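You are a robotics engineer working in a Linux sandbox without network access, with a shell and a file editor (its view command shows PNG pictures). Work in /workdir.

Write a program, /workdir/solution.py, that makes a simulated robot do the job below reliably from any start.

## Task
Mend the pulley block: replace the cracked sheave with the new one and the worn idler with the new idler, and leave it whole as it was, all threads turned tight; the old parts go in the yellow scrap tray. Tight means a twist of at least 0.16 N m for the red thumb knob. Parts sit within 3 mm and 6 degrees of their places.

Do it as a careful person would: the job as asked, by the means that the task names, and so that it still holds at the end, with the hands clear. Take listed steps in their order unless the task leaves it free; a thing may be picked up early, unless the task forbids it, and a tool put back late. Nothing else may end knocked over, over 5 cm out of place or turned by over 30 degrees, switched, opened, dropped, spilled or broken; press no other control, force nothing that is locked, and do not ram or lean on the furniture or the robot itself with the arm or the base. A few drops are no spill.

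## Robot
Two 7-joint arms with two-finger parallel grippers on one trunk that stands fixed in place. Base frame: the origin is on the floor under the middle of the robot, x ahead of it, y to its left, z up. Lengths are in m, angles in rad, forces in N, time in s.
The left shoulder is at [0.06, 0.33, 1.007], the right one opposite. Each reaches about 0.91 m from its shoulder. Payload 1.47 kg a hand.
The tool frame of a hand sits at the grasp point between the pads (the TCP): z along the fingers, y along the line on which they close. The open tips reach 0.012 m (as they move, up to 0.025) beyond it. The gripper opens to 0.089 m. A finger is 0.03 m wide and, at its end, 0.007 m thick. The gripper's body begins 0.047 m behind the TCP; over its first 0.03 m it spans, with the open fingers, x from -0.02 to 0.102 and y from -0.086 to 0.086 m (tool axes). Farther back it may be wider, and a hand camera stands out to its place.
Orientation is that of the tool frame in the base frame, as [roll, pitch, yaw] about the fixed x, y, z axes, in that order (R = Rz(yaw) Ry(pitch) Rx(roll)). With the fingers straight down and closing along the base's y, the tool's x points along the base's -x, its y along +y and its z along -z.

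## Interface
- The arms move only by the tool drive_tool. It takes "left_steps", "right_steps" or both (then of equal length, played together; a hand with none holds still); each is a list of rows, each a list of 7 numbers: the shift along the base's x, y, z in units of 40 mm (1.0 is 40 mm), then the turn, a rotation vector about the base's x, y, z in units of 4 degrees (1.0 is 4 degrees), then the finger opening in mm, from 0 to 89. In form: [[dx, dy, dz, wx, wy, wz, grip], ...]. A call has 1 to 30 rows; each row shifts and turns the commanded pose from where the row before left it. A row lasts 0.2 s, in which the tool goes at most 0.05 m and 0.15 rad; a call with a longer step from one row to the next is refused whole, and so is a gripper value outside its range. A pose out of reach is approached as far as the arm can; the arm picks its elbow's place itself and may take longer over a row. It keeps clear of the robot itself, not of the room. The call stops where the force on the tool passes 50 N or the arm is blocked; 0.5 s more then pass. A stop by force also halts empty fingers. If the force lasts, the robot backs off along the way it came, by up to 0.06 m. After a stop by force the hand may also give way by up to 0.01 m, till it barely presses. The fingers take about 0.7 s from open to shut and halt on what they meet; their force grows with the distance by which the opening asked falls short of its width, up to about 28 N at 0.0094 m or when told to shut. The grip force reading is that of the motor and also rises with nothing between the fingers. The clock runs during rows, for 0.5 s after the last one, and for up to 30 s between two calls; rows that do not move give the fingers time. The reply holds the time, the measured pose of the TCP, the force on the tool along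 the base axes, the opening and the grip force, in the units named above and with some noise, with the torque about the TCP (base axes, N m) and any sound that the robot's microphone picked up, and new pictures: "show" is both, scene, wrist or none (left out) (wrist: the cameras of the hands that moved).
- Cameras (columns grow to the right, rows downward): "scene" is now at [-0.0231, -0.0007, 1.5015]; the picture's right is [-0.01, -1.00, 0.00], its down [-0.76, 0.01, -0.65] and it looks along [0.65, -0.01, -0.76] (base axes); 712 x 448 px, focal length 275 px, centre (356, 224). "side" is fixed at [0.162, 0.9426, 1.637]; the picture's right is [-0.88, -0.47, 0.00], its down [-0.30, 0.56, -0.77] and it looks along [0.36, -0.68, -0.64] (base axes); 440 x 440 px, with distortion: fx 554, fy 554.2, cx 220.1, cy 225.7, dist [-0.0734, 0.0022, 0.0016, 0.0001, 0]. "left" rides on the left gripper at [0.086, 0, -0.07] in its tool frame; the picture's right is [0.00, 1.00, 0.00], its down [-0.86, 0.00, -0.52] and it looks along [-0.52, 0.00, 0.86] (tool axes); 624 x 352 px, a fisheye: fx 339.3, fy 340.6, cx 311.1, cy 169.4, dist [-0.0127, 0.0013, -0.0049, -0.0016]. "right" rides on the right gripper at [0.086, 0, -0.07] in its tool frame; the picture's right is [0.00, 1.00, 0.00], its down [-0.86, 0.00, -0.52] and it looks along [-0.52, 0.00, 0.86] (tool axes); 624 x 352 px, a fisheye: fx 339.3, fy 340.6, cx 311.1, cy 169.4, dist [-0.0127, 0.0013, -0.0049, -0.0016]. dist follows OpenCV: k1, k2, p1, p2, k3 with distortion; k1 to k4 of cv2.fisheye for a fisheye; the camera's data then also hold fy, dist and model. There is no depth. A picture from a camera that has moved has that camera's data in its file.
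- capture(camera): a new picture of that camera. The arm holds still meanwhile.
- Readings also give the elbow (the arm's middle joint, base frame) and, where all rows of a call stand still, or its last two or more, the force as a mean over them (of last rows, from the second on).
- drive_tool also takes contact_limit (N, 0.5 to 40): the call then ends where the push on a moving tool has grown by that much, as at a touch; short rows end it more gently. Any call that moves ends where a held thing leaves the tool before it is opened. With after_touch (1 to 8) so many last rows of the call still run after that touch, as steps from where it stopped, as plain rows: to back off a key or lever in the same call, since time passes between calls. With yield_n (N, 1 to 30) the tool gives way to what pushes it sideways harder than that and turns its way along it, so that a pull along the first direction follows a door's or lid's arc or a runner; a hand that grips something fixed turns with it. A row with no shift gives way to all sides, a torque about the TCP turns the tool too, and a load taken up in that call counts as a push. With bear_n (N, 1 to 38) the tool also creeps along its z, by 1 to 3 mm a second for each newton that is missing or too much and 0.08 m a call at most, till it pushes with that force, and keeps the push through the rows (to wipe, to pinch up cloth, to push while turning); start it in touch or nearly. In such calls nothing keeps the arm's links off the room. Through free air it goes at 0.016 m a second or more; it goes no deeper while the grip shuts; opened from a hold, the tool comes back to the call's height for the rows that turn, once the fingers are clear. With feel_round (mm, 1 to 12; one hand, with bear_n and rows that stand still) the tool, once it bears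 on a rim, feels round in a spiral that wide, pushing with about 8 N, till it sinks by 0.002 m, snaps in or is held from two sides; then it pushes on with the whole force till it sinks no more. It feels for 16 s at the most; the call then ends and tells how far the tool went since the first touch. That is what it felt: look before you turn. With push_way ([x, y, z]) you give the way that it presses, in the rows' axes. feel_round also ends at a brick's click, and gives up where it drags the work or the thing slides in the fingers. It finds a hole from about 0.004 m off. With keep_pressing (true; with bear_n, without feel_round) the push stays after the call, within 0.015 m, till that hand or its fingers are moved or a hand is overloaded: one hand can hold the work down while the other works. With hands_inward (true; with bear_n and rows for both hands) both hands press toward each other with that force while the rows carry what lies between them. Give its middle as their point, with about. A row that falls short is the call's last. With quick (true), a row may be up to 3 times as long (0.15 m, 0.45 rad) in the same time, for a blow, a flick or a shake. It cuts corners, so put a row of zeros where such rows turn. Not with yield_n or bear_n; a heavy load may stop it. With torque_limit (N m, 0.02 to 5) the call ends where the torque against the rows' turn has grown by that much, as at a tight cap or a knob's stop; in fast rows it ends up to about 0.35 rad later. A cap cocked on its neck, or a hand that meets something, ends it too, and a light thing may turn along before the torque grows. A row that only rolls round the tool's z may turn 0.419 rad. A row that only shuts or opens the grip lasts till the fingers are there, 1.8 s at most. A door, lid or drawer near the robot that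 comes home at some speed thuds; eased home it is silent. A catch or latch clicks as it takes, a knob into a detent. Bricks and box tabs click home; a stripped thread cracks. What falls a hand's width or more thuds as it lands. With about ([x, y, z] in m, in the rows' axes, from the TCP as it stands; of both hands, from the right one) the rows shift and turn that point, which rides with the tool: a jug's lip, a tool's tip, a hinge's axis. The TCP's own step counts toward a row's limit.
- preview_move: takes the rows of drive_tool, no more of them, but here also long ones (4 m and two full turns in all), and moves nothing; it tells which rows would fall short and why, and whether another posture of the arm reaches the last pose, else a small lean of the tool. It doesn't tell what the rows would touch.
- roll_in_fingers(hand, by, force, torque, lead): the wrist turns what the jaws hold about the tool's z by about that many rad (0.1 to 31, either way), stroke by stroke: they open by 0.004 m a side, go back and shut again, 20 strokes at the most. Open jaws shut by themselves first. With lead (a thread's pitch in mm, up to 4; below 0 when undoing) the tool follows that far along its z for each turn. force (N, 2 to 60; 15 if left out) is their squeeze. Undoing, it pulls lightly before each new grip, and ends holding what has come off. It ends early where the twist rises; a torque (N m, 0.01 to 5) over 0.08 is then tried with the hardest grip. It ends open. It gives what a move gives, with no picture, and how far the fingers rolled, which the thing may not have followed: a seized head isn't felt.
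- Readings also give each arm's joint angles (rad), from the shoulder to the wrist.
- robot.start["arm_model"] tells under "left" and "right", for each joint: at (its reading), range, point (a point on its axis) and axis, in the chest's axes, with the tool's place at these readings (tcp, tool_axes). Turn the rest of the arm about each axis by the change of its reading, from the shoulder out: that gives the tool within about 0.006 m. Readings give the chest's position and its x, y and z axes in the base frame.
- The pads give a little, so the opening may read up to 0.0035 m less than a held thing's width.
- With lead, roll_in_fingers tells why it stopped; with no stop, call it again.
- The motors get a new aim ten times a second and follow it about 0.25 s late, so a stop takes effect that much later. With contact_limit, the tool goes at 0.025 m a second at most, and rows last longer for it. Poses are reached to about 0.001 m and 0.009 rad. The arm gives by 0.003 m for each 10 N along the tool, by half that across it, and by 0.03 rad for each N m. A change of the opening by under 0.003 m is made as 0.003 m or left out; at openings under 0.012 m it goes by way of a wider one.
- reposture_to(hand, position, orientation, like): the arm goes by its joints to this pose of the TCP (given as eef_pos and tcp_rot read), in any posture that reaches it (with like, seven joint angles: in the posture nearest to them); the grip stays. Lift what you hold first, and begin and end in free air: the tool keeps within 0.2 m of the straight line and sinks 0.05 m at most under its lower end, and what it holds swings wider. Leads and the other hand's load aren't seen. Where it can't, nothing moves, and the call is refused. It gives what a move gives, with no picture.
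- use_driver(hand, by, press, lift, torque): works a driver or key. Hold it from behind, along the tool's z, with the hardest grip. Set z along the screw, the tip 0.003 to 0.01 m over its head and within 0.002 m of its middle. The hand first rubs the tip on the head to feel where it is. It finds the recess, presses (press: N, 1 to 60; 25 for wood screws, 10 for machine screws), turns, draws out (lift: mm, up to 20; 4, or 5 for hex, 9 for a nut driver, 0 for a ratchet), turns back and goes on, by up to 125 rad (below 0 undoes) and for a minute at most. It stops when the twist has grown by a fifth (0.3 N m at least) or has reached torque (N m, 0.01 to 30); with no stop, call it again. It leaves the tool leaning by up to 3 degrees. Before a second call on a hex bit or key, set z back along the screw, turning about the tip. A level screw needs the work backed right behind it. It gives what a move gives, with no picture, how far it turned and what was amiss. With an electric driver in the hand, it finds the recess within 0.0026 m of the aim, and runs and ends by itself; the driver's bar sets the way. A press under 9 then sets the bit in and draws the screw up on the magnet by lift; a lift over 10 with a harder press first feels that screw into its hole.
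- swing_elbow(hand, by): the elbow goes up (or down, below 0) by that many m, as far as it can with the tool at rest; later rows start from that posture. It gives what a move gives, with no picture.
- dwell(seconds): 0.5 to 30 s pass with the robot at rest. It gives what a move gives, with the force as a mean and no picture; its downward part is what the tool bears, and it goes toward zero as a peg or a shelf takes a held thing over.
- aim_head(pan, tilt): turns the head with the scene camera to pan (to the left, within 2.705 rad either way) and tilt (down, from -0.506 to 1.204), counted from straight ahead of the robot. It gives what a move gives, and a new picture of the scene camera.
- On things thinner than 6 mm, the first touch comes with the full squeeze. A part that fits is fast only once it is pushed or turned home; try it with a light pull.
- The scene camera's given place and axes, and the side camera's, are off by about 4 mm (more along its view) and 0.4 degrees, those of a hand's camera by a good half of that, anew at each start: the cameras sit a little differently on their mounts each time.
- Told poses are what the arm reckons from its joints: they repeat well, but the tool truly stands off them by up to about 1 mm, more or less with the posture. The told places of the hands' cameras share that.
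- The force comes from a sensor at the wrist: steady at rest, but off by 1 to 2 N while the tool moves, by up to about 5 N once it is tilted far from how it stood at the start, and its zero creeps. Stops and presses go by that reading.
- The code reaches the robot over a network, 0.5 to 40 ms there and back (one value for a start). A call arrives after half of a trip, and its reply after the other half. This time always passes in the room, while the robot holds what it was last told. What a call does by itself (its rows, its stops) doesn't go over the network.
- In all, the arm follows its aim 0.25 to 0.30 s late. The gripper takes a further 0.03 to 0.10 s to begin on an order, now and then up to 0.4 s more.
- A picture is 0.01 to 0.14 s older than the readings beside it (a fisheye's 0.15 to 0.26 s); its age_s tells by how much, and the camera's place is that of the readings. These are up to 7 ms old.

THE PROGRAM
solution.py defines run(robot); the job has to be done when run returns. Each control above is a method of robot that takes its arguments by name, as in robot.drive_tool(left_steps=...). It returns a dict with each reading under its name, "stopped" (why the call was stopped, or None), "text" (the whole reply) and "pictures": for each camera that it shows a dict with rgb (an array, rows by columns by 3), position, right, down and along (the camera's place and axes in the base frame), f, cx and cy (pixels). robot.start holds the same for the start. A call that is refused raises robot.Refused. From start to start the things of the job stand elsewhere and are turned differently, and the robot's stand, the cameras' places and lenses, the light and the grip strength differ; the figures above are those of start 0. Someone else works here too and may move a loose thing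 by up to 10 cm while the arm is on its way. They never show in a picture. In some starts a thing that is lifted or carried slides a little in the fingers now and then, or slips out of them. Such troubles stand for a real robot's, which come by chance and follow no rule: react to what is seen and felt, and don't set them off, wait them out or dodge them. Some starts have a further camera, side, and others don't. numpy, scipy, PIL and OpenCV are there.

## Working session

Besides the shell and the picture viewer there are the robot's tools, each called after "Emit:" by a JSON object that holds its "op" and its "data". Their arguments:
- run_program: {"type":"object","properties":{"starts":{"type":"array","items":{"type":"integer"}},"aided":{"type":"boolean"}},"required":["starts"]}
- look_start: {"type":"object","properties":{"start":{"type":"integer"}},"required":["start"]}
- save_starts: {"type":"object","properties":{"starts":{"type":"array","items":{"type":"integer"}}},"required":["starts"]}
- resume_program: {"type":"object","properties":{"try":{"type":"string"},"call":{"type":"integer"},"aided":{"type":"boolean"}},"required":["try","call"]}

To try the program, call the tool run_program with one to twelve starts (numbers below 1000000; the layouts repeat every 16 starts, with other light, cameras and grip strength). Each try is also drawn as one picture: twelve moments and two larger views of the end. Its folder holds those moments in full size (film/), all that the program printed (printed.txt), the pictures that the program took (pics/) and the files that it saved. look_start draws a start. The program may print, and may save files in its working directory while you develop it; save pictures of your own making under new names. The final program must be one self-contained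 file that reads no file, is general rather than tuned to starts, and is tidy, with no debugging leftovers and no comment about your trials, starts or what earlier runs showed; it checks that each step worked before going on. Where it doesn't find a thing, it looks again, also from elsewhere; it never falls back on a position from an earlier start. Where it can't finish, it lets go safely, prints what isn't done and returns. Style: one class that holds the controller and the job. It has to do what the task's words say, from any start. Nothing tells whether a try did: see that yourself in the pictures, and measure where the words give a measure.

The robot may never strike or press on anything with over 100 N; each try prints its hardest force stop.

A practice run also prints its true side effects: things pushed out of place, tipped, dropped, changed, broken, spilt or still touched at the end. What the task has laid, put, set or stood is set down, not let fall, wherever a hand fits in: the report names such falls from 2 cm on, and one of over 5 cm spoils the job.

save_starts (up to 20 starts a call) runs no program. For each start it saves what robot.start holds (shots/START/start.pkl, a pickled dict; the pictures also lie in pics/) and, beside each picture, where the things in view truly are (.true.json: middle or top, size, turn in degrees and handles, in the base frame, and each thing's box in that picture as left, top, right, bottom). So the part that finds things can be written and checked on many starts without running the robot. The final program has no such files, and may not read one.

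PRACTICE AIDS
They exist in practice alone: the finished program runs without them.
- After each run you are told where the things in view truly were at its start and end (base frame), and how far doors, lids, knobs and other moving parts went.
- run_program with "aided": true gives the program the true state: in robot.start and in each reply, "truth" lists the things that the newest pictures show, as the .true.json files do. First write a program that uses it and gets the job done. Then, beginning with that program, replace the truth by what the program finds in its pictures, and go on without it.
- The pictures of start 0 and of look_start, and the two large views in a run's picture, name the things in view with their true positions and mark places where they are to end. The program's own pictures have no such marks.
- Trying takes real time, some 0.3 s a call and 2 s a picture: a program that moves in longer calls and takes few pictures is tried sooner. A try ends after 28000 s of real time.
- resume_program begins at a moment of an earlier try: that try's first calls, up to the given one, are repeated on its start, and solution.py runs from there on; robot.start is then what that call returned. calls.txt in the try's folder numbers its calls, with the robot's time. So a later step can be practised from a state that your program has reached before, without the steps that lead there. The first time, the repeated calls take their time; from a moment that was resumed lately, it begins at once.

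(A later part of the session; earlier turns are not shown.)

```bash
cd /workdir && awk '/== transfer knob board t195/,/== transfer bar/' runs/025_start32/log.txt | grep '^    #' | cut -c1-125 | sed -n '3,34p'; echo ...; awk '/== transfer spacer pin t547/,/== transfer bar/' runs/025_start38/log.txt | grep -v '^    #[0-9]* look' | grep -E -v '^    #.* (n[0-9]+ d\[0\. 0\. 0\.\] w-?[0-9][0-9])' | cut -c1-150 | head -50
```

```text
    #137 look left over_knob
    #138 t202 l n4 d[  0.1   1.5 -11.9] w-11 g47 -> [619.1  25.  887.2] F [ 0.  -0.1  0.3] Tz 0.0 W47.6 J [ 0.6  0.7 -0.2 -2.
    #139 t204 l n5 d[  0.   0. -23.] w0 g47 con=4.0 -> [619.1  24.  864.1] F [ 0.1 -0.1  0.4] Tz -0.01 W47.6 J [ 0.6  0.7 -0.
    #140 t204 l n2 d[ 0.2  0.7 -0.9] w0 g47 -> [619.9  25.  863.3] F [ 0.  -0.1  0.3] Tz -0.01 W47.6 J [ 0.6  0.7 -0.2 -2.4] 
    #141 t205 l n1 d[-0.6 -0.3  0. ] w0 g47 -> [618.9  24.9 863.6] F [ 0.  -0.2  0.1] Tz -0.01 W47.6 J [ 0.6  0.7 -0.2 -2.4] 
    #142 t206 l n1 d[0. 0. 0.] w0 g0 -> [619.6  22.6 864.1] F [ 2.1 -3.3  0.4] Tz 0.04 W32.8 J [ 0.6  0.7 -0.2 -2.4] 
    #143 t209 l n13 d[-1.1  0.8  1. ] w288 g0 -> [619.2  23.1 864.5] F [ 7.  -6.1 -0.4] Tz -0.04 W32.8 J [ 1.1  0.9 -1.   2.3
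    #144 t211 l n3 d[0.  0.  3.5] w0 g0 -> [618.5  22.8 864.7] F [ 5.8 -5.7 -3.8] Tz 0.01 W32.8 J [ 1.2  0.9 -1.   2.3] 
    #145 t212 l n1 d[0. 0. 0.] w0 g45 -> [618.6  22.7 864.7] F [ 0.2 -0.4  0. ] Tz -0.01 W44.7 J [ 1.1  0.9 -1.   2.3] 
    #146 t215 l n13 d[0. 0. 0.] w-288 g45 -> [617.9  25.3 868.3] F [-0.1 -0.2  0.6] Tz -0.01 W44.7 J [ 0.6  0.7 -0.2 -2.4] 
    #147 t216 l n2 d[ 1.4 -0.6 -4.1] w0 g45 -> [619.1  25.4 863.9] F [-0.1 -0.4  0.4] Tz -0.02 W44.7 J [ 0.6  0.7 -0.2 -2.4] 
    #148 t217 l n1 d[ 0.2 -0.7  0. ] w0 g45 -> [619.3  24.3 863.9] F [ 0.3 -0.3  0.5] Tz -0.01 W44.7 J [ 0.6  0.7 -0.2 -2.4] 
    #149 t218 l n1 d[0. 0. 0.] w0 g0 -> [619.8  22.9 864.1] F [ 2.4 -3.   0.6] Tz 0.0 W32.5 J [ 0.6  0.7 -0.2 -2.4] 
    #150 t221 l n13 d[-0.9  0.4  1. ] w288 g0 -> [619.3  21.8 865.1] F [ 3.7 -5.  -0.9] Tz -0.03 W32.5 J [ 1.1  1.  -1.   2.3
    #151 t222 l n3 d[0.  0.  3.5] w0 g0 -> [619.1  21.8 865.1] F [ 6.  -6.5 -7.1] Tz -0.02 W32.5 J [ 1.1  1.  -1.   2.3] 
    #152 t224 l n1 d[0. 0. 0.] w0 g45 -> [619.1  21.8 865.1] F [-0.1 -0.4  0.2] Tz -0.01 W44.7 J [ 1.1  1.  -1.   2.3] 
    #153 t227 l n13 d[0. 0. 0.] w-288 g45 -> [618.4  24.6 869.1] F [-0.1 -0.2  0.2] Tz -0.01 W44.7 J [ 0.6  0.7 -0.2 -2.4] 
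    #154 t228 l n2 d[ 0.9  0.1 -3.9] w0 g45 -> [619.6  24.9 864.6] F [ 0.  -0.1  0.2] Tz -0.01 W44.7 J [ 0.6  0.7 -0.2 -2.4] 
    #155 t229 l n1 d[0. 0. 0.] w0 g0 -> [620.2  22.8 864.9] F [ 2.6 -3.   0.3] Tz -0.01 W32.5 J [ 0.6  0.7 -0.2 -2.4] 
    #156 t232 l n13 d[-1.3  0.1  1. ] w288 g0 -> [619.6  21.2 866. ] F [ 4.2 -6.6 -1.5] Tz -0.03 W32.5 J [ 1.2  1.  -1.   2.3
    #157 t234 l n3 d[0.  0.  3.5] w0 g0 -> [618.5  21.6 866. ] F [ 4.4 -6.4 -7.2] Tz 0.02 W32.5 J [ 1.2  1.  -1.   2.3] 
    #158 t235 l n1 d[0. 0. 0.] w0 g45 -> [618.5  21.6 866. ] F [ 0.  -0.3  0.4] Tz -0.01 W44.7 J [ 1.2  1.  -1.   2.3] 
    #159 t238 l n13 d[0. 0. 0.] w-288 g45 -> [618.3  24.7 869.9] F [-0.1 -0.5  0.1] Tz -0.01 W44.7 J [ 0.6  0.7 -0.2 -2.4] 
    #160 t239 l n2 d[ 1.  -0.  -3.7] w1 g45 -> [619.5  25.2 866.5] F [-0.2  0.   0.4] Tz 0.0 W44.7 J [ 0.6  0.7 -0.2 -2.4] 
    #161 t240 l n1 d[0. 0. 0.] w0 g0 -> [620.1  23.4 866.3] F [ 2.6 -3.4  0.4] Tz 0.0 W32.5 J [ 0.6  0.7 -0.2 -2.4] 
    #162 t243 l n13 d[-0.7 -0.2  1. ] w288 g0 -> [619.1  20.7 867.3] F [ 2.5 -6.  -2. ] Tz -0.03 W32.5 J [ 1.1  1.  -1.   2.3
    #163 t245 l n3 d[0.  0.  3.5] w0 g0 -> [619.   20.7 867.3] F [ 6.7 -7.3 -6.9] Tz -0.05 W32.5 J [ 1.1  1.  -1.   2.3] 
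    #164 t246 l n1 d[0. 0. 0.] w0 g45 -> [619.1  20.6 867.4] F [-0.2 -0.4  0.2] Tz -0.01 W44.7 J [ 1.1  1.  -1.   2.3] 
    #165 t249 l n13 d[0. 0. 0.] w-288 g45 -> [619.1  25.3 871.2] F [-0.3 -0.2  0.4] Tz -0.01 W44.7 J [ 0.6  0.7 -0.2 -2.4] 
    #166 t250 l n2 d[ 0.2 -0.6 -4. ] w0 g45 -> [618.4  24.5 866.9] F [ 0.2 -0.3  0.3] Tz 0.0 W44.7 J [ 0.6  0.7 -0.2 -2.4] 
    #167 t251 l n1 d[0.9 0.2 0. ] w0 g45 -> [619.5  25.  866.9] F [-0.6 -0.5  0.1] Tz -0.01 W44.7 J [ 0.6  0.7 -0.2 -2.4] 
    #168 t252 l n1 d[0. 0. 0.] w0 g0 -> [619.9  23.5 867.2] F [ 1.  -2.3  0.4] Tz 0.01 W32.5 J [ 0.6  0.7 -0.2 -2.4] 
...
== transfer spacer pin t547
  pick spacer pin t547
  > plan_pick left lean 0.0 yaw 270 open 0.033 cost 0.97 direct True
    #360 t549 l n7 d[-95.8 -98.8  -0.2] w19 g33 -> [574.   68.2 900.3] F [-0.2  0.1  0.2] Tz 0.0 W33.6 J [ 1.4  0.9 -1.3  1.5] 
  > locate spacer at [574.   66.6 772.3] rpy[  0.    0.  -20.1] score 0.93
    #362 t550 l n5 d[ -0.   -1.6 -77.7] w0 g33 -> [573.9  66.2 821.9] F [-0.3  0.1  0.3] Tz -0.01 W33.6 J [ 1.4  1.  -1.2  1.5] 
  > locate spacer None
  search spacer left t550
    #364 t552 l n3 d[ 0.   0.  78.4] w0 g89 -> [574.1  65.8 900.9] F [-0.5  0.   0. ] Tz -0.01 W88.8 J [ 1.4  0.9 -1.3  1.5] 
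    #366 t555 l n3 d[-0.   0.7 39.9] w-0 g89 -> [574.6  67.2 941.1] F [-0.4  0.   0.1] Tz 0.0 W88.8 J [ 1.3  0.6 -1.1 -0. ] 
  > locate spacer at [591.   21.2 772.3] rpy[0. 0. 0.] score 0.83
    #369 t558 l n5 d[ 16.9 -45.5 -41.3] w-9 g89 -> [591.1  21.2 899.7] F [-0.5  0.1  0.2] Tz -0.01 W88.8 J [ 1.   0.6 -0.6 -2.2] 
  > examine spacer at [591.4  21.2 772.3] rpy[0. 0. 0.] sure True
  > plan_pick left lean 0.2 yaw 30 open 0.033 cost 3.08 direct True
    #371 t560 l n5 d[1.3 0.6 0.6] w-5 g33 -> [592.4  21.7 900.1] F [-0.7 -0.2 -0.1] Tz 0.0 W33.2 J [ 0.8  0.7 -0.5 -2.4] 
  > locate knob at [609.  -22.1 772.3] rpy[   0.     0.  2263.8] score 0.88
  > locate spacer at [591.5  21.3 772.3] rpy[0. 0. 0.] score 0.81
    #373 t562 l n5 d[  0.1   0.1 -75. ] w0 g33 -> [592.5  21.6 824.9] F [-0.9 -0.3 -0.1] Tz 0.0 W33.2 J [ 0.8  0.8 -0.5 -2.4] 
  > locate spacer at [591.5  21.1 772.3] rpy[0. 0. 0.] score 0.69
    #375 t563 l n2 d[-0.1  0.  -5.8] w-0 g33 -> [591.9  22.3 818.9] F [-0.8 -0.4  0. ] Tz -0.01 W33.2 J [ 0.8  0.8 -0.5 -2.4] 
    #376 t564 l n1 d[ 0.5 -0.7  0. ] w0 g33 -> [592.9  21.3 818.7] F [-0.8 -0.3 -0.1] Tz 0.0 W33.2 J [ 0.8  0.8 -0.5 -2.4] 
    #377 t566 l n5 d[  0.    0.  -16.6] w0 g33 con=4.0 -> [593.7  21.7 809.2] F [-0.6 -0.1  0.2] Tz 0.01 W33.2 J [ 0.8  0.8 -0.5 -2.4] stopped in row 
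  > close_in False
  search spacer left t566
    #378 t567 l n4 d[ 0.   0.  91.1] w-0 g89 -> [592.6  21.9 900.7] F [-0.7 -0.3 -0.2] Tz -0.01 W88.8 J [ 0.8  0.7 -0.5 -2.4] 
    #379 t572 l n23 d[-1.1 -0.8 39.6] w142 g89 -> [590.6  21.8 940.2] F [-0.3  0.  -0.2] Tz -0.01 W88.8 J [ 1.2  0.7 -1.   0. ] 
  > locate spacer at [590.9  22.4 772.3] rpy[0. 0. 0.] score 0.82
    #382 t576 l n5 d[ -0.3   1.1 -41. ] w-0 g89 -> [590.2  22.6 899.6] F [-0.5 -0.2  0. ] Tz -0.01 W88.8 J [ 1.3  1.  -1.3  2.3] 
  > examine spacer at [591.2  21.2 772.3] rpy[0. 0. 0.] sure True
  > plan_pick left lean 0.2 yaw 190 open 0.033 cost 3.24 direct True
    #385 t580 l n5 d[-0.5 -0.8  0.7] w0 g33 -> [590.   21.5 900.3] F [0.  0.  0.2] Tz 0.0 W32.8 J [ 1.4  0.8 -1.1  0.3] 
  > locate knob at [608.  -23.6 772.3] rpy[   0.     0.  2262.4] score 0.90
  > locate spacer at [591.1  21.4 772.3] rpy[0. 0. 0.] score 0.85
    #387 t581 l n5 d[  0.   -0.3 -75.2] w-0 g33 -> [589.7  21.2 824.7] F [-0.3  0.   0.4] Tz -0.01 W32.8 J [ 1.4  0.9 -1.   0.3] 
  > locate spacer at [591.5  21.  772.3] rpy[0. 0. 0.] score 0.84
    #389 t582 l n2 d[ 0.7 -0.4 -5.6] w0 g33 -> [591.   20.8 818.9] F [-0.3  0.1  0.3] Tz -0.01 W32.8 J [ 1.4  0.9 -1.   0.3] 
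    #390 t584 l n5 d[  0.    0.  -16.8] w0 g33 con=4.0 -> [590.8  20.1 809.4] F [-0.7  0.2  0.5] Tz -0.02 W32.8 J [ 1.4  0.9 -1.   0.3] stopped in row
  > close_in False
  search spacer left t584
    #391 t585 l n4 d[ 0.   0.  90.9] w0 g89 -> [590.9  20.8 901.1] F [-0.4 -0.3  0. ] Tz 0.0 W88.8 J [ 1.4  0.8 -1.1  0.3] 
    #392 t587 l n6 d[ 0.6  0.2 39.2] w-18 g89 -> [591.4  21.3 939.9] F [-0.5 -0.2 -0.2] Tz -0.01 W88.8 J [ 1.2  0.7 -1.   0.1] 
  > locate spacer at [591.   21.2 772.3] rpy[0. 0. 0.] score 0.87
    #395 t590 l n3 d[  0.2   0.2 -39.7] w0 g89 -> [591.5  20.8 899.7] F [-0.6 -0.1 -0.1] Tz -0.01 W88.8 J [ 0.9  0.6 -0.5 -2.2] 
  > examine spacer at [591.4  21.2 772.3] rpy[0. 0. 0.] sure True
  > plan_pick left lean 0.2 yaw 30 open 0.033 cost 3.07 direct True
    #397 t592 l n5 d[0.8 0.9 0.6] w-5 g33 -> [592.6  21.8 901. ] F [-1.  -0.4 -0.2] Tz 0.0 W32.8 J [ 0.8  0.7 -0.5 -2.4] 
  > locate knob at [609.4 -23.9 772.3] rpy[   0.     0.  2264.3] score 0.89
  > locate spacer at [591.9  21.1 772.3] rpy[0. 0. 0.] score 0.76
    #399 t594 l n5 d[  0.3  -0.1 -75.9] w-0 g33 -> [592.7  22.2 824.7] F [-1.1 -0.1  0. ] Tz 0.01 W32.8 J [ 0.8  0.8 -0.4 -2.4] 
  > locate spacer at [592.1  21.3 772.3] rpy[0. 0. 0.] score 0.70
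```

```bash
cd /workdir; ls; ls dev; wc -l dev/p*.py; cat dev/build.sh
```

```text
__pycache__
dev
dev_v1
dev_v2
dev_v3
pics
runs
shots
solution.py
start0
brief.sh
build.sh
cal1.npy
crop.py
dbg.py
drop.py
e1.py
e2.py
e20.py
e21.py
e22.py
e23.py
e24.py
e3.py
e4.py
e5.py
e6.py
e7.py
e8.py
ed.py
lib.py
main.py
mont.py
off.py
p0_head.py
p1_arm.py
p2_vision.py
p3_find.py
p4_plan.py
p5_look.py
p6_hand.py
p7_fit.py
p8_job.py
res.py
rs.sh
run.sh
see.py
snapmont.py
state.py
t1.py
t10.py
t11.py
t12.py
t13.py
t14.py
t15.py
t16.py
t17.py
t18.py
t19.py
t2.py
t3.py
t4.py
t5.py
t6.py
t7.py
t8.py
t9.py
v0.py
   66 dev/p0_head.py
  204 dev/p1_arm.py
  181 dev/p2_vision.py
  145 dev/p3_find.py
  258 dev/p4_plan.py
  237 dev/p5_look.py
  183 dev/p6_hand.py
  171 dev/p7_fit.py
  117 dev/p8_job.py
 1562 total
cd /workdir; cat dev/p[0-9]_*.py > dev/main.py; if [ "$1" = final ]; then cp dev/main.py solution.py; else cat dev/main.py dev/dbg.py > solution.py; fi; python -m py_compile solution.py && wc -l dev/main.py; python -m pyflakes dev/main.py 2>/dev/null; true
```

```bash
cd /workdir; cat dev/p0_head.py dev/p1_arm.py
```

```text
"""Mend the pulley block: strip it, scrap the old wheels, fit the new ones and close it again.

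Lengths are in m and angles in rad. A pose is [x, y, z of the underside, roll, pitch, yaw].
"""
from contextlib import suppress
from itertools import combinations, product
from types import SimpleNamespace

import cv2
import numpy as np
from scipy.optimize import least_squares
from scipy.spatial.transform import Rotation


class Unfinished(Exception):
    """A step could not be done."""


class Slipped(Exception):
    """The part has left the fingers."""


class PulleyMender:
    HANDS = ('left', 'right')
    # Half length along x, half length along y (equal for round things), height, colour.
    KINDS = {
        'board': (0.140, 0.350, 0.000, None),
        'plate': (0.055, 0.100, 0.014, None),
        'block': (0.055, 0.100, 0.014, None),
        'tray': (0.075, 0.075, 0.025, 'yellow'),
        'bar': (0.017, 0.082, 0.008, None),
        'knob': (0.017, 0.017, 0.021, 'red'),
        'spacer': (0.010, 0.010, 0.011, 'yellow'),
        'keeper': (0.011, 0.011, 0.040, None),
        'pin': (0.008, 0.008, 0.074, None),
        'new sheave': (0.029, 0.029, 0.018, 'blue'),
        'new idler': (0.023, 0.023, 0.018, 'green'),
        'old sheave': (0.029, 0.029, 0.018, None),
        'old idler': (0.023, 0.023, 0.018, None),
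    }
    # Middle and spread of the hue in degrees, least and most saturation.
    COLOURS = {
        'red': (355, 20, 0.4, 1.0),
        'yellow': (44, 20, 0.5, 1.0),
        'green': (130, 40, 0.35, 1.0),
        'blue': (220, 22, 0.45, 1.0),
        'tan': (42, 32, 0.17, 0.52),
    }
    # The turn after which a thing that is not round looks the same again.
    PERIODS = {'plate': np.pi, 'bar': np.pi, 'tray': np.pi / 2, 'knob': 2 * np.pi / 5}
    # Heights over the board at which the parts sit in the whole block.
    SEATS = {'sheave': 0.025, 'idler': 0.025, 'spacer': 0.043, 'bar': 0.054, 'knob': 0.063}
    LEANS = (0.0, 0.1, 0.2, 0.3, 0.4)
    TOPPLED = 0.6
    TRAY_FLOOR = 0.004
    BOARD_THICKNESS = 0.012
    PIN_OFFSET = 0.047
    PIN_TOP = 0.074
    KNOB_TOP = 0.084
    STROKE = 4 * 2 * np.pi / 5
    STROKE_LEAD = 0.001
    TIGHT = 0.25
    CAMERA_MOUNT = np.array([0.086, 0.0, -0.07])
    # How far a hand camera may be off: place, turn, focal length, centre, distortion.
    LENS_SLACK = np.array([0.003] * 3 + [0.006] * 3 + [0.012, 0.003, 0.003, 0.015])

    def __init__(self, robot):
        self.robot = robot
        self.troubles = (Unfinished, robot.Refused)
        self.readings = dict(robot.start)
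        self.lens = {hand: np.zeros(10) for hand in self.HANDS}
        self.jaws = {hand: 0.089 for hand in self.HANDS}
        self.shoulder, self.wrist_sign, self.middle_yaw = {}, {}, {}
        chest, axes = np.array(self.readings['chest position']), np.array(self.readings['chest axes'])
        for hand in self.HANDS:
            arm = robot.start['arm_model'][hand]
            self.shoulder[hand] = chest + np.array(arm['point'][0]) @ axes
            self.wrist_sign[hand] = np.sign(arm['axis'][6][2])
            self.middle_yaw[hand] = 3.0 * self.wrist_sign[hand]
        self.board = self.plate = self.tray = None
        self.parts = []
        self.held = self.busy = None

    # ------------------------------------------------------------------ readings

    def position(self, hand):
        return np.array(self.readings[hand + '_eef_pos'])

    def rotation(self, hand):
        return Rotation.from_euler('xyz', self.readings[hand + '_tcp_rot']).as_matrix()

    def width(self, hand):
        return self.readings[hand + '_grip_width']

    def force(self, hand):
        return np.array(self.readings[hand + '_force'])

    def twist(self, hand):
        return self.readings[hand + '_ft_torque'][2]

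    def side_push(self):
        """The level force on the held part."""
        return (self.force(self.held.hand) - self.held.free_force)[:2]

    def joints(self, hand):
        return self.readings[hand + '_joint angles']

    def free_yaw(self, hand):
        """The yaw at which the wrist would now be in the middle of its range."""
        closing = self.rotation(hand)[:, 1]
        middle = np.arctan2(-closing[0], closing[1]) - self.wrist_sign[hand] * self.joints(hand)[6]
        return self.middle_yaw[hand] + self.wrap(middle - self.middle_yaw[hand])

    def yaw(self, hand):
        """The hand's yaw, counted through the wrist's whole range."""
        return self.free_yaw(hand) + self.wrist_sign[hand] * self.joints(hand)[6]

    def lean(self, hand):
        return np.arcsin(self.rotation(hand)[2, 0])

    @staticmethod
    def wrap(angle, period=2 * np.pi):
        return (angle + period / 2) % period - period / 2

    @staticmethod
    def attitude(yaw, lean=0.0):
        """Tool axes with the fingers down, leaning towards the camera's side."""
        angles = np.stack(np.broadcast_arrays(lean, yaw), -1)
        return Rotation.from_euler('yz', angles).as_matrix() * [-1, 1, -1]

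    @staticmethod
    def finger_reach(opening):
        """How far the fingertips stand out beyond the TCP."""
        return np.interp(opening, [0, 0.010, 0.020, 0.034, 0.046, 0.058, 0.070, 0.089],
                         [0.0244, 0.0251, 0.0253, 0.0247, 0.0232, 0.0214, 0.0187, 0.0121])

    # ------------------------------------------------------------------ motion

    def drive(self, hand, steps, still=0, **limits):
        """Play steps of (shift, turn), then some still rows. Tells whether the arm was stopped."""
        grip = float(1000 * self.jaws[hand])
        rows = [[*map(float, np.r_[shift, np.degrees(turn)] / ([0.04] * 3 + [4] * 3)), grip] for shift, turn in steps]
        rows += [[0.0] * 6 + [grip]] * still
        for first in range(0, len(rows), 30):
            self.readings.update(self.robot.drive_tool(**{hand + '_steps': rows[first:first + 30]}, **limits))
            if self.held and self.held.hand == hand and self.width(hand) < self.held.width - 0.008:
                raise Slipped
            if self.readings['stopped']:
                return True
        return False

    def pace(self):
        """The way to go in one row: less with a part in hand."""
        return 0.024 if self.held else 0.04

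    def go(self, hand, place=None, yaw=None, lean=None, tolerance=0.003, still=1):
        """Move through free air until the measured pose is the one asked for."""
        place = self.position(hand) if place is None else np.array(place)
        yaw = self.yaw(hand) if yaw is None else yaw
        lean = round(self.lean(hand), 1) if lean is None else lean
        for _ in range(4):
            start = np.r_[self.position(hand), self.yaw(hand), self.lean(hand)]
            change = np.r_[place, yaw, lean] - start
            rolling = np.linalg.norm(change[:3]) < 0.01 and abs(lean) + abs(start[4]) < 0.03
            if rolling and abs(change[3]) > 0.5:
                self.roll(hand, change[3])
                continue
            count = int(np.ceil(max(np.linalg.norm(change[:3]) / self.pace(), np.hypot(*change[3:]) / 0.13, 0.01)))
            shares = np.arange(1, count + 1) / count
            if count > 1:
                shares = np.r_[shares[:-1], 1 - 0.35 / count, 1]
            path = start + np.r_[0, shares][:, None] * change
            turns = self.attitude(path[:, 3], path[:, 4])
            turns[0] = self.rotation(hand)
            turns = Rotation.from_matrix(turns[1:] @ turns[:-1].transpose(0, 2, 1)).as_rotvec()
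            self.drive(hand, zip(np.diff(path[:, :3], axis=0), turns), still)
            miss = np.linalg.norm(self.position(hand) - place)
            if max(miss, 0.1 * abs(self.yaw(hand) - yaw), 0.1 * abs(self.lean(hand) - lean)) < tolerance:
                return
        if miss > 0.004:
            raise Unfinished(f'the {hand} hand cannot get to {np.round(place, 3)}')

    def centre(self, hand, place, tolerance=0.0005):
        """Take up what is left of the level distance to a place, without turning the hand."""
        for _ in range(5):
            miss = place[:2] - self.position(hand)[:2]
            if np.linalg.norm(miss) < tolerance or (self.held and self.side_push() @ miss < -2 * np.linalg.norm(miss)):
                return
            self.shift(hand, [*miss, 0])

    def roll(self, hand, angle, pivot=None, rise=0.0, step=0.41, still=0, **limits):
        """Turn the upright hand about a vertical axis, the TCP's own unless a pivot is given."""
        count = int(np.ceil(abs(angle) / step))
        arm = np.zeros(2) if pivot is None else self.position(hand)[:2] - pivot[:2]
        circle = np.diff(complex(*arm) * np.exp(1j * np.linspace(0, angle, count + 1)))
        steps = [([z.real, z.imag, rise / count], [0, 0, angle / count]) for z in circle]
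        return self.drive(hand, steps, still, **limits)

    def shift(self, hand, by, step=0.03, still=0, **limits):
        """Shift the hand from where it was last sent."""
        count = int(np.ceil(max(np.linalg.norm(by) / step, 0.01)))
        return self.drive(hand, [(np.array(by) / count, np.zeros(3))] * count, still, **limits)

    def lower(self, hand, depth, limit=3.0, step=0.002):
        """Go down by at most depth; tells whether the hand touched something."""
        return self.shift(hand, [0, 0, -depth], step, contact_limit=limit)

    def set_jaws(self, hand, opening):
        self.jaws[hand] = min(opening, 0.089)
        self.drive(hand, [], still=1)

    def travel_height(self):
        """Height of the TCP at which the fingers and their load clear the block."""
        return self.plate[2] + 0.128

    def rise(self, hand, height):
        if self.position(hand)[2] < height - 0.003:
            self.go(hand, [*self.position(hand)[:2], height], still=0)

    def travel(self, hand, place, yaw, lean=0.0, above=0.0):
        """Bring a hand over a place, going clear of everything, with the other arm out of the way."""
        self.rest(self.HANDS[hand == self.HANDS[0]])
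        self.rise(hand, self.travel_height())
        if not self.held and (hand != self.busy or abs(self.joints(hand)[0]) > 2.0):
            self.unfold(hand, yaw)
        turn = yaw - self.yaw(hand)
        spare = abs(turn) - 0.13 * np.linalg.norm(place[:2] - self.position(hand)[:2]) / self.pace()
        if spare > 0.5 and abs(self.lean(hand)) < 0.03:
            self.roll(hand, np.sign(turn) * spare)
        place = [*place[:2], self.travel_height() + above]
        try:
            self.go(hand, place, yaw, lean, still=2)
        except Unfinished:
            self.unfold(hand, yaw)
            self.go(hand, place, yaw, lean, still=2)

    def unfold(self, hand, yaw):
        """Bring the upper arm forward: tipped back, its first joint cannot turn far enough across the bench."""
        shoulder = self.shoulder[hand]
        ready = shoulder + [0.45, -0.23 * np.sign(shoulder[1]), 0.01]
        if self.held:
            self.go(hand, ready * [1, 2, 1], tolerance=0.02)
        else:
            self.rest(hand)
        wrist = np.clip(self.wrist_sign[hand] * (yaw - self.middle_yaw[hand]), -2.2, 2.2)
        tool = Rotation.from_matrix(self.attitude(self.middle_yaw[hand] + self.wrist_sign[hand] * wrist))
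        self.readings.update(self.robot.reposture_to(
            hand=hand, position=ready.tolist(), orientation=tool.as_euler('xyz').tolist(),
            like=[1.1, 0.3, -0.7, 1.6, 0.2, 1.3, float(wrist)]))
        self.busy = hand

    def rest(self, hand):
        """Draw an arm back to its own side."""
        if hand == self.busy:
            self.busy = None
        shoulder = self.shoulder[hand]
        place = shoulder + [0.23, 0.13 * np.sign(shoulder[1]), 0.04]
        if np.linalg.norm(self.position(hand) - place) > 0.03:
            if self.plate is not None:
                self.rise(hand, self.travel_height())
            self.go(hand, place, lean=0.0, tolerance=0.02, still=0)

    def reach_left(self, hand, places, tools):
        """How much farther the arm could stretch at these poses of the TCP."""
        fingers = tools[..., 2]
        arm = self.shoulder[hand] - (places - 0.247 * fingers)
        along = (arm * fingers).sum(-1)
        across = np.sqrt(np.maximum((arm * arm).sum(-1) - along ** 2, 0))
        return 0.64 - np.hypot(along, across - 0.076)
```

```bash
cd /workdir; cat dev/p6_hand.py dev/p7_fit.py
```

```text
    # ------------------------------------------------------------------ taking and putting

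    def grip_place(self, part, yaw, lean):
        return self.pose_of(part)[:3] - self.attitude(yaw, lean) @ self.grip_offset(part, lean)

    def grasp(self, hand, part, lean):
        """Shut the fingers on a part. Tells whether it is between them."""
        pose, opening, free_force, free_twist = self.pose_of(part), self.jaws[hand], self.force(hand), self.twist(hand)
        self.set_jaws(hand, 0.0)
        if abs(self.width(hand) + 0.001 - 2 * self.KINDS[part.kind][0]) > 0.004:
            self.set_jaws(hand, opening)
            return False
        offset = (pose[:3] - self.position(hand)) @ self.rotation(hand)
        self.held = SimpleNamespace(hand=hand, part=part, lean=lean, width=self.width(hand), offset=offset * [1, 0, 1],
                                    turn=pose[5] - self.yaw(hand), free_force=free_force, free_twist=free_twist)
        part.where = 'hand'
        return True

    def ungrip(self, where):
        """Open the fingers where they are."""
        hand, part = self.held.hand, self.held.part
        part.pose = self.pose_of(part)
        part.where, self.held = where, None
        self.set_jaws(hand, self.opening_for(part) - 0.002)

    def release(self, where):
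        """Let go of the part and go up."""
        hand, self.held.part.sure = self.held.hand, True
        self.ungrip(where)
        self.rise(hand, self.travel_height())

    def pick(self, part, goal):
        """Take a part off its pin or the board. Tells whether it can go straight to its goal."""
        for _ in range(10):
            on_pin = part.where == 'pin'
            if not on_pin and not part.sure:
                self.examine(part, self.search(part, self.nearest_hand(part.pose)))
            plan = self.plan_pick(part, goal)
            if plan is None:
                self.shove(part)
                continue
            hand = plan.hand
            self.jaws[hand] = plan.opening
            self.travel(hand, self.grip_place(part, plan.yaw, plan.lean), plan.yaw, plan.lean)
            view = self.look(hand)
            if self.follow_parts(view, but=part) or (on_pin and self.follow_plate(view) > 0.008):
                continue
            if (on_pin or self.approach(part, plan, view)) and self.close_in(part, plan):
                if not on_pin:
                    self.measure_grip(self.look(hand))
                self.lift_off(hand, part)
                return plan.direct
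            if on_pin and not part.sure:
                part.where, part.pose = 'loose', self.pose_of(part)
            part.sure = False
        raise Unfinished(f'the {part.kind} cannot be gripped')

    def approach(self, part, plan, view):
        """Go down to just over a loose part. Tells whether it lies where the plan has it."""
        for near in (False, True):
            pose = self.locate(self.look(plan.hand) if near else view, part)
            if pose is None or self.note(part, pose):
                return False
            if part.kind in self.PERIODS:
                yaws = self.yaws_for(plan.hand, part, part.pose)
                plan.yaw = yaws[np.argmin(abs(yaws - plan.yaw))]
            if not near:
                self.go(plan.hand, self.over(part, plan, 0.012), plan.yaw, plan.lean, still=2)
        return True

    def over(self, part, plan, clearance):
        """The TCP's place with the open fingers just over a part."""
        height = self.KINDS[part.kind][2] + self.extra_height(part)
        return self.grip_place(part, plan.yaw, plan.lean) + [0, 0, height + clearance]

    def shove(self, part):
        """Push a hemmed-in part towards open board with the shut fingers."""
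        plan = self.plan_shove(part)
        hand = plan.hand
        self.jaws[hand] = 0.0
        self.travel(hand, plan.start, plan.yaw, plan.lean)
        if not self.lower(hand, self.position(hand)[2] - plan.start[2], step=0.005):
            self.shift(hand, plan.shift, 0.005, contact_limit=7.0)
            self.shift(hand, -0.003 * plan.shift / np.linalg.norm(plan.shift))
        part.pose[:2] += (self.position(hand) - plan.start)[:2]
        part.sure = False
        self.rise(hand, self.travel_height())

    def close_in(self, part, plan):
        """Feel the way down round a part and grip it."""
        hand = plan.hand
        place = self.grip_place(part, plan.yaw, plan.lean)
        above = self.over(part, plan, 0.006 if part.sure else 0.05)
        self.go(hand, above, plan.yaw, plan.lean)
        self.centre(hand, above, 0.0008)
        if self.lower(hand, self.position(hand)[2] - place[2], 4.0, 0.004):
            if self.position(hand)[2] > place[2] + self.KINDS[part.kind][2] / 4:
                return False
            self.shift(hand, [0, 0, 0.001])
        return self.grasp(hand, part, plan.lean)

    def lift_off(self, hand, part):
        """Lift the held part, with care while it is on its pin."""
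        for _ in range(5):
            pose = self.pose_of(part)
            rest = self.plate[2] + self.PIN_TOP + 0.004 - pose[2]
            if rest < 0.001 or not self.over_pin(pose) or not self.shift(hand, [0, 0, rest], 0.005, contact_limit=6.0):
                return self.rise(hand, self.travel_height())
            self.shift(hand, [0, 0, -0.002], still=2)
            self.give_way(hand)
        raise Unfinished(f'the {part.kind} is stuck on its pin')

    def over_pin(self, pose):
        return min(np.linalg.norm((pose - self.on_plate(side, 0))[:2]) for side in (1, 0, -1)) < 0.008

    def give_way(self, hand):
        """Move a little the way the held part is being pushed sideways."""
        self.shift(hand, [*np.clip(0.00025 * self.side_push(), -0.001, 0.001), 0])

    def carry_place(self, pose, yaw):
        """Where the TCP has to be for the held part to be at a pose."""
        return pose[:3] - self.attitude(yaw, self.held.lean) @ self.held.offset

    def carry(self, pose, yaw):
        """Carry the held part over a pose and look at it there."""
        hand = self.held.hand
        if self.held.lean > 0.5:
            self.travel(hand, pose, yaw)
        self.travel(hand, self.carry_place(pose, yaw), yaw, self.held.lean)
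        view = self.look(hand)
        self.measure_slide(view)
        return view

    def set_down(self, pose, yaw, where, trusting):
        """Lower the held part till it rests at a pose, and let go. Tells whether the way was free."""
        hand, part = self.held.hand, self.held.part
        place = self.carry_place(pose, yaw)
        allowed = 0.005 + self.extra_height(part) + self.KINDS[part.kind][2] * trusting
        self.go(hand, place + [0, 0, 0.034], yaw, self.held.lean)
        touched = self.lower(hand, 0.026, step=0.005) or self.lower(hand, 0.016)
        if not touched or self.position(hand)[2] - place[2] > allowed:
            return False
        level = not self.tilt(part.pose)
        self.release(where)
        part.pose[2], part.sure = pose[2], level
        if self.lean(hand) > 0.5:
            self.go(hand, lean=0.0)
        return True

    def park(self, part):
        """Put the held part on a free bit of the board; a toppled one is tipped towards upright on the way."""
        held, shunned = self.held, []
        if self.toppled(part) and held.lean < 0.5:
            held.lean += 1.3 - held.lean if abs(self.tilt(part.pose)) > 2 else 0.8
            down = np.array([-np.sin(held.lean), 0, np.cos(held.lean)])
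            held.offset = held.offset - [0, 0, self.KINDS[part.kind][2] / 2] + 0.017 * down
        for _ in range(6):
            cost, pose, yaw = self.best_delivery(held.hand, part, held.lean, held.turn, 'board', shunned)
            if not np.isfinite(cost):
                break
            if self.follow_parts(self.carry(pose, yaw), but=part):
                continue
            if self.set_down(pose, yaw, 'loose', trusting=len(shunned) > 0):
                return
            shunned.append((part.kind, pose))
        raise Unfinished(f'the {part.kind} cannot be put down')

    def scrap(self, part):
        """Lay the held old wheel in the tray, or on the board if the tray has to be looked for."""
        for attempt in range(5):
            cost, pose, yaw = self.best_delivery(self.held.hand, part, self.held.lean, self.held.turn, 'tray')
            if not np.isfinite(cost):
                break
            spot = self.own_axes(self.tray.pose, pose)
            tray = self.locate(self.carry(pose, yaw), self.tray)
            if tray is None:
                self.tray.sure = False
                break
            if not self.note(self.tray, tray) and self.set_down(self.in_tray(spot), yaw, 'tray', trusting=attempt > 1):
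                part.spot = self.own_axes(self.tray.pose, part.pose)
                return
        self.park(part)

    # ------------------------------------------------------------------ pins and threads

    def fit(self, part):
        """Put the held part on its pin; if it won't go, park it for a new grip."""
        hand, failures = self.held.hand, 0
        for _ in range(5):
            cost, seat, yaw = self.best_delivery(hand, part, self.held.lean, self.held.turn, 'pin')
            if failures == 2 or not np.isfinite(cost):
                break
            if part.kind == 'knob':
                yaw = self.middle_yaw[hand] + self.STROKE / 2
            if self.follow_plate(self.carry(seat, yaw)) > 0.004:
                continue
            if part.kind == 'knob' and self.start_knob(part, yaw):
                return self.screw_down(part)
            if part.kind != 'knob' and self.thread_on(part, yaw):
                return self.release('pin')
            failures += 1
        self.park(part)

    def pin_top(self, part, yaw):
        """Bring the held part just over its pin. Gives the TCP's place at which it would touch the pin's top."""
        top = self.carry_place(np.r_[self.seat(part)[:2], self.plate[2] + self.PIN_TOP], yaw)
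        self.go(self.held.hand, top + [0, 0, 0.016], yaw, self.held.lean, tolerance=0.001)
        self.held.free_force = self.force(self.held.hand)
        self.lower(self.held.hand, 0.011, step=0.004)
        return top

    def probe(self, hand, rim, offset, depth, limit=3.0):
        """Feel down beside a place, by x + iy. Gives how far below it the hand got."""
        self.shift(hand, [0, 0, max(rim[2] + 0.003 - self.position(hand)[2], 0.001)])
        self.centre(hand, rim + [offset.real, offset.imag, 0])
        self.lower(hand, self.position(hand)[2] - rim[2] + depth, limit)
        return rim[2] - self.position(hand)[2]

    @staticmethod
    def round_about(yaw):
        """Offsets as x + iy, in ever wider rings."""
        ring = 0.0012 * np.exp(1j * (yaw + np.array([0, 3, 1, 4, 2, 5]) * np.pi / 3))
        return np.r_[ring, 1.8j * ring, 2.7 * ring]

    def thread_on(self, part, yaw):
        """Lower the held part down its pin, trying round about wherever it catches. Tells whether it is seated."""
        hand = self.held.hand
        if part.kind == 'bar':
            yaw += self.wrap(self.plate[5] - self.held.turn - yaw, np.pi)
        axis = self.pin_top(part, yaw)
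        self.centre(hand, axis)
        for _ in range(10):
            rest = self.pose_of(part)[2] - self.seat(part)[2]
            if rest < 0.008 or not self.lower(hand, rest - 0.004, 6.0, 0.004):
                self.lower(hand, 0.01, 5.0)
            sunk = rest - (self.pose_of(part)[2] - self.seat(part)[2])
            if rest - sunk < 0.003:
                return True
            rim = np.r_[axis[:2], self.position(hand)[2]]
            on_top = rim[2] > axis[2] - 0.003
            if on_top or sunk < 0.002:
                offsets = self.round_about(yaw)[:18 if on_top else 12]
                if not any(self.probe(hand, rim, offset, 0.005, 5.0) > 0.002 for offset in offsets):
                    break
                axis[:2] = self.position(hand)[:2]
        self.lift_off(hand, part)
        return False

    def start_knob(self, knob, yaw):
        """Feel for the stud with the held knob and start it on the thread. Tells whether that worked."""
        hand = self.held.hand
        rim = self.pin_top(knob, yaw)
        below = self.probe(hand, rim, 0.004j * np.exp(1j * yaw), 0.009)
        if below > 0.007:
            return False
        rim[2] -= below
        for offset in np.r_[0, self.round_about(yaw)]:
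            if self.probe(hand, rim, offset, 0.009) > 0.002:
                self.shift(hand, [0, 0, -0.002], still=1)
                self.roll(hand, -self.STROKE, self.pose_of(knob), -self.STROKE_LEAD)
                self.shift(hand, [0, 0, 0.0015])
                if self.holds_on_thread(hand):
                    return True
                self.rise(hand, rim[2] + 0.006)
                self.go(hand, yaw=yaw)
        return False

    def holds_on_thread(self, hand):
        """Pull lightly at the held knob till it resists or comes up. Tells whether the thread keeps it."""
        start = self.position(hand)[2]
        for pull in (0.0035, 0.002, 0.002, 0.002):
            self.shift(hand, [0, 0, pull], still=2)
            if self.force(hand)[2] < self.held.free_force[2] - 3.0:
                break
            if self.position(hand)[2] > start + 0.0025:
                return False
        return True

    def knob_stance(self, knob, yaw):
        """The yaw next to the given one with a lobe facing a jaw, and the TCP's place for gripping so."""
        yaw += self.wrap(knob.pose[5] + np.pi / 2 - yaw, np.pi / 5)
        lobe = 0.001 * np.sign(np.cos(5 * (yaw + np.pi / 2 - knob.pose[5])))
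        place = self.grip_place(knob, yaw, 0.0) + lobe * self.attitude(yaw)[:, 1]
        return yaw, place + [0, 0, knob.raised]

    def regrip_knob(self, hand, knob, direction):
        """With open fingers, wind the wrist back and grip the knob for a stroke in that direction."""
        yaw, place = self.knob_stance(knob, self.free_yaw(hand) - direction * self.STROKE / 2)
        self.go(hand, place, yaw, 0.0, tolerance=0.001)
        self.centre(hand, place, 0.0006)
        if not self.grasp(hand, knob, 0.0):
            raise Unfinished('a knob is not on its stud')
        self.held.offset = (self.seat(knob)[:3] + [0, 0, knob.raised] - self.position(hand)) @ self.rotation(hand)

    def over_knob(self, hand, knob, yaw):
        """Look at a knob on its stud and put the open fingers round it. Tells whether it is there."""
        self.jaws[hand] = self.opening_for(knob)
        for _ in range(3):
            self.travel(hand, self.seat(knob), yaw)
            view = self.look(hand)
            if self.follow_plate(view) < 0.008:
                break
        pose, score = self.pinpoint(view, 'knob', self.seat(knob) + [0, 0, knob.raised, 0, 0, 0], 0.004, 0.63)
        if score < 0.4:
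            return False
        knob.pose = pose
        yaw, place = self.knob_stance(knob, yaw)
        self.go(hand, place + [0, 0, 0.024], yaw, 0.0)
        return not self.lower(hand, 0.023, 4.0, 0.005)

    def unscrew(self, knob):
        """Turn a knob off its stud and put it on the board."""
        hand = self.nearest_hand(self.seat(knob))
        if not self.over_knob(hand, knob, self.middle_yaw[hand] - self.STROKE / 2):
            knob.where, knob.pose, knob.sure = 'loose', self.pose_of(knob), False
            return
        for _ in range(20):
            self.regrip_knob(hand, knob, 1)
            self.roll(hand, self.STROKE, self.seat(knob), self.STROKE_LEAD)
            knob.raised = min(knob.raised + self.STROKE_LEAD, 0.007)
            if not self.holds_on_thread(hand):
                self.lift_off(hand, knob)
                return self.park(knob)
            self.ungrip('pin')
        raise Unfinished('a knob does not come off')

    def screw_down(self, knob):
        """Run the started knob down its thread and tighten it; one that binds early is not sure to be on straight."""
        hand = self.held.hand
        knob.raised = 0.0065
        for _ in range(20):
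            self.ungrip('pin')
            self.regrip_knob(hand, knob, -1)
            start = self.yaw(hand)
            bound = self.roll(hand, -self.STROKE, self.seat(knob), -self.STROKE_LEAD, torque_limit=0.12)
            knob.raised = max(knob.raised + self.STROKE_LEAD * (self.yaw(hand) - start) / self.STROKE, 0.0)
            if bound and self.tighten(knob):
                self.release('pin')
                knob.sure = knob.raised < 0.003
                return
        raise Unfinished('a knob does not get tight')

    def tighten(self, knob):
        """Turn the held knob on in small steps, feeling its twist at rest. Tells whether it is tight."""
        hand = self.held.hand
        for step in range(14):
            self.roll(hand, -0.06, self.seat(knob), still=2)
            twist = self.twist(hand) - self.held.free_twist
            if twist > self.TIGHT:
                return True
            if step >= 2 and twist < 0.06:
                break
        return False
```

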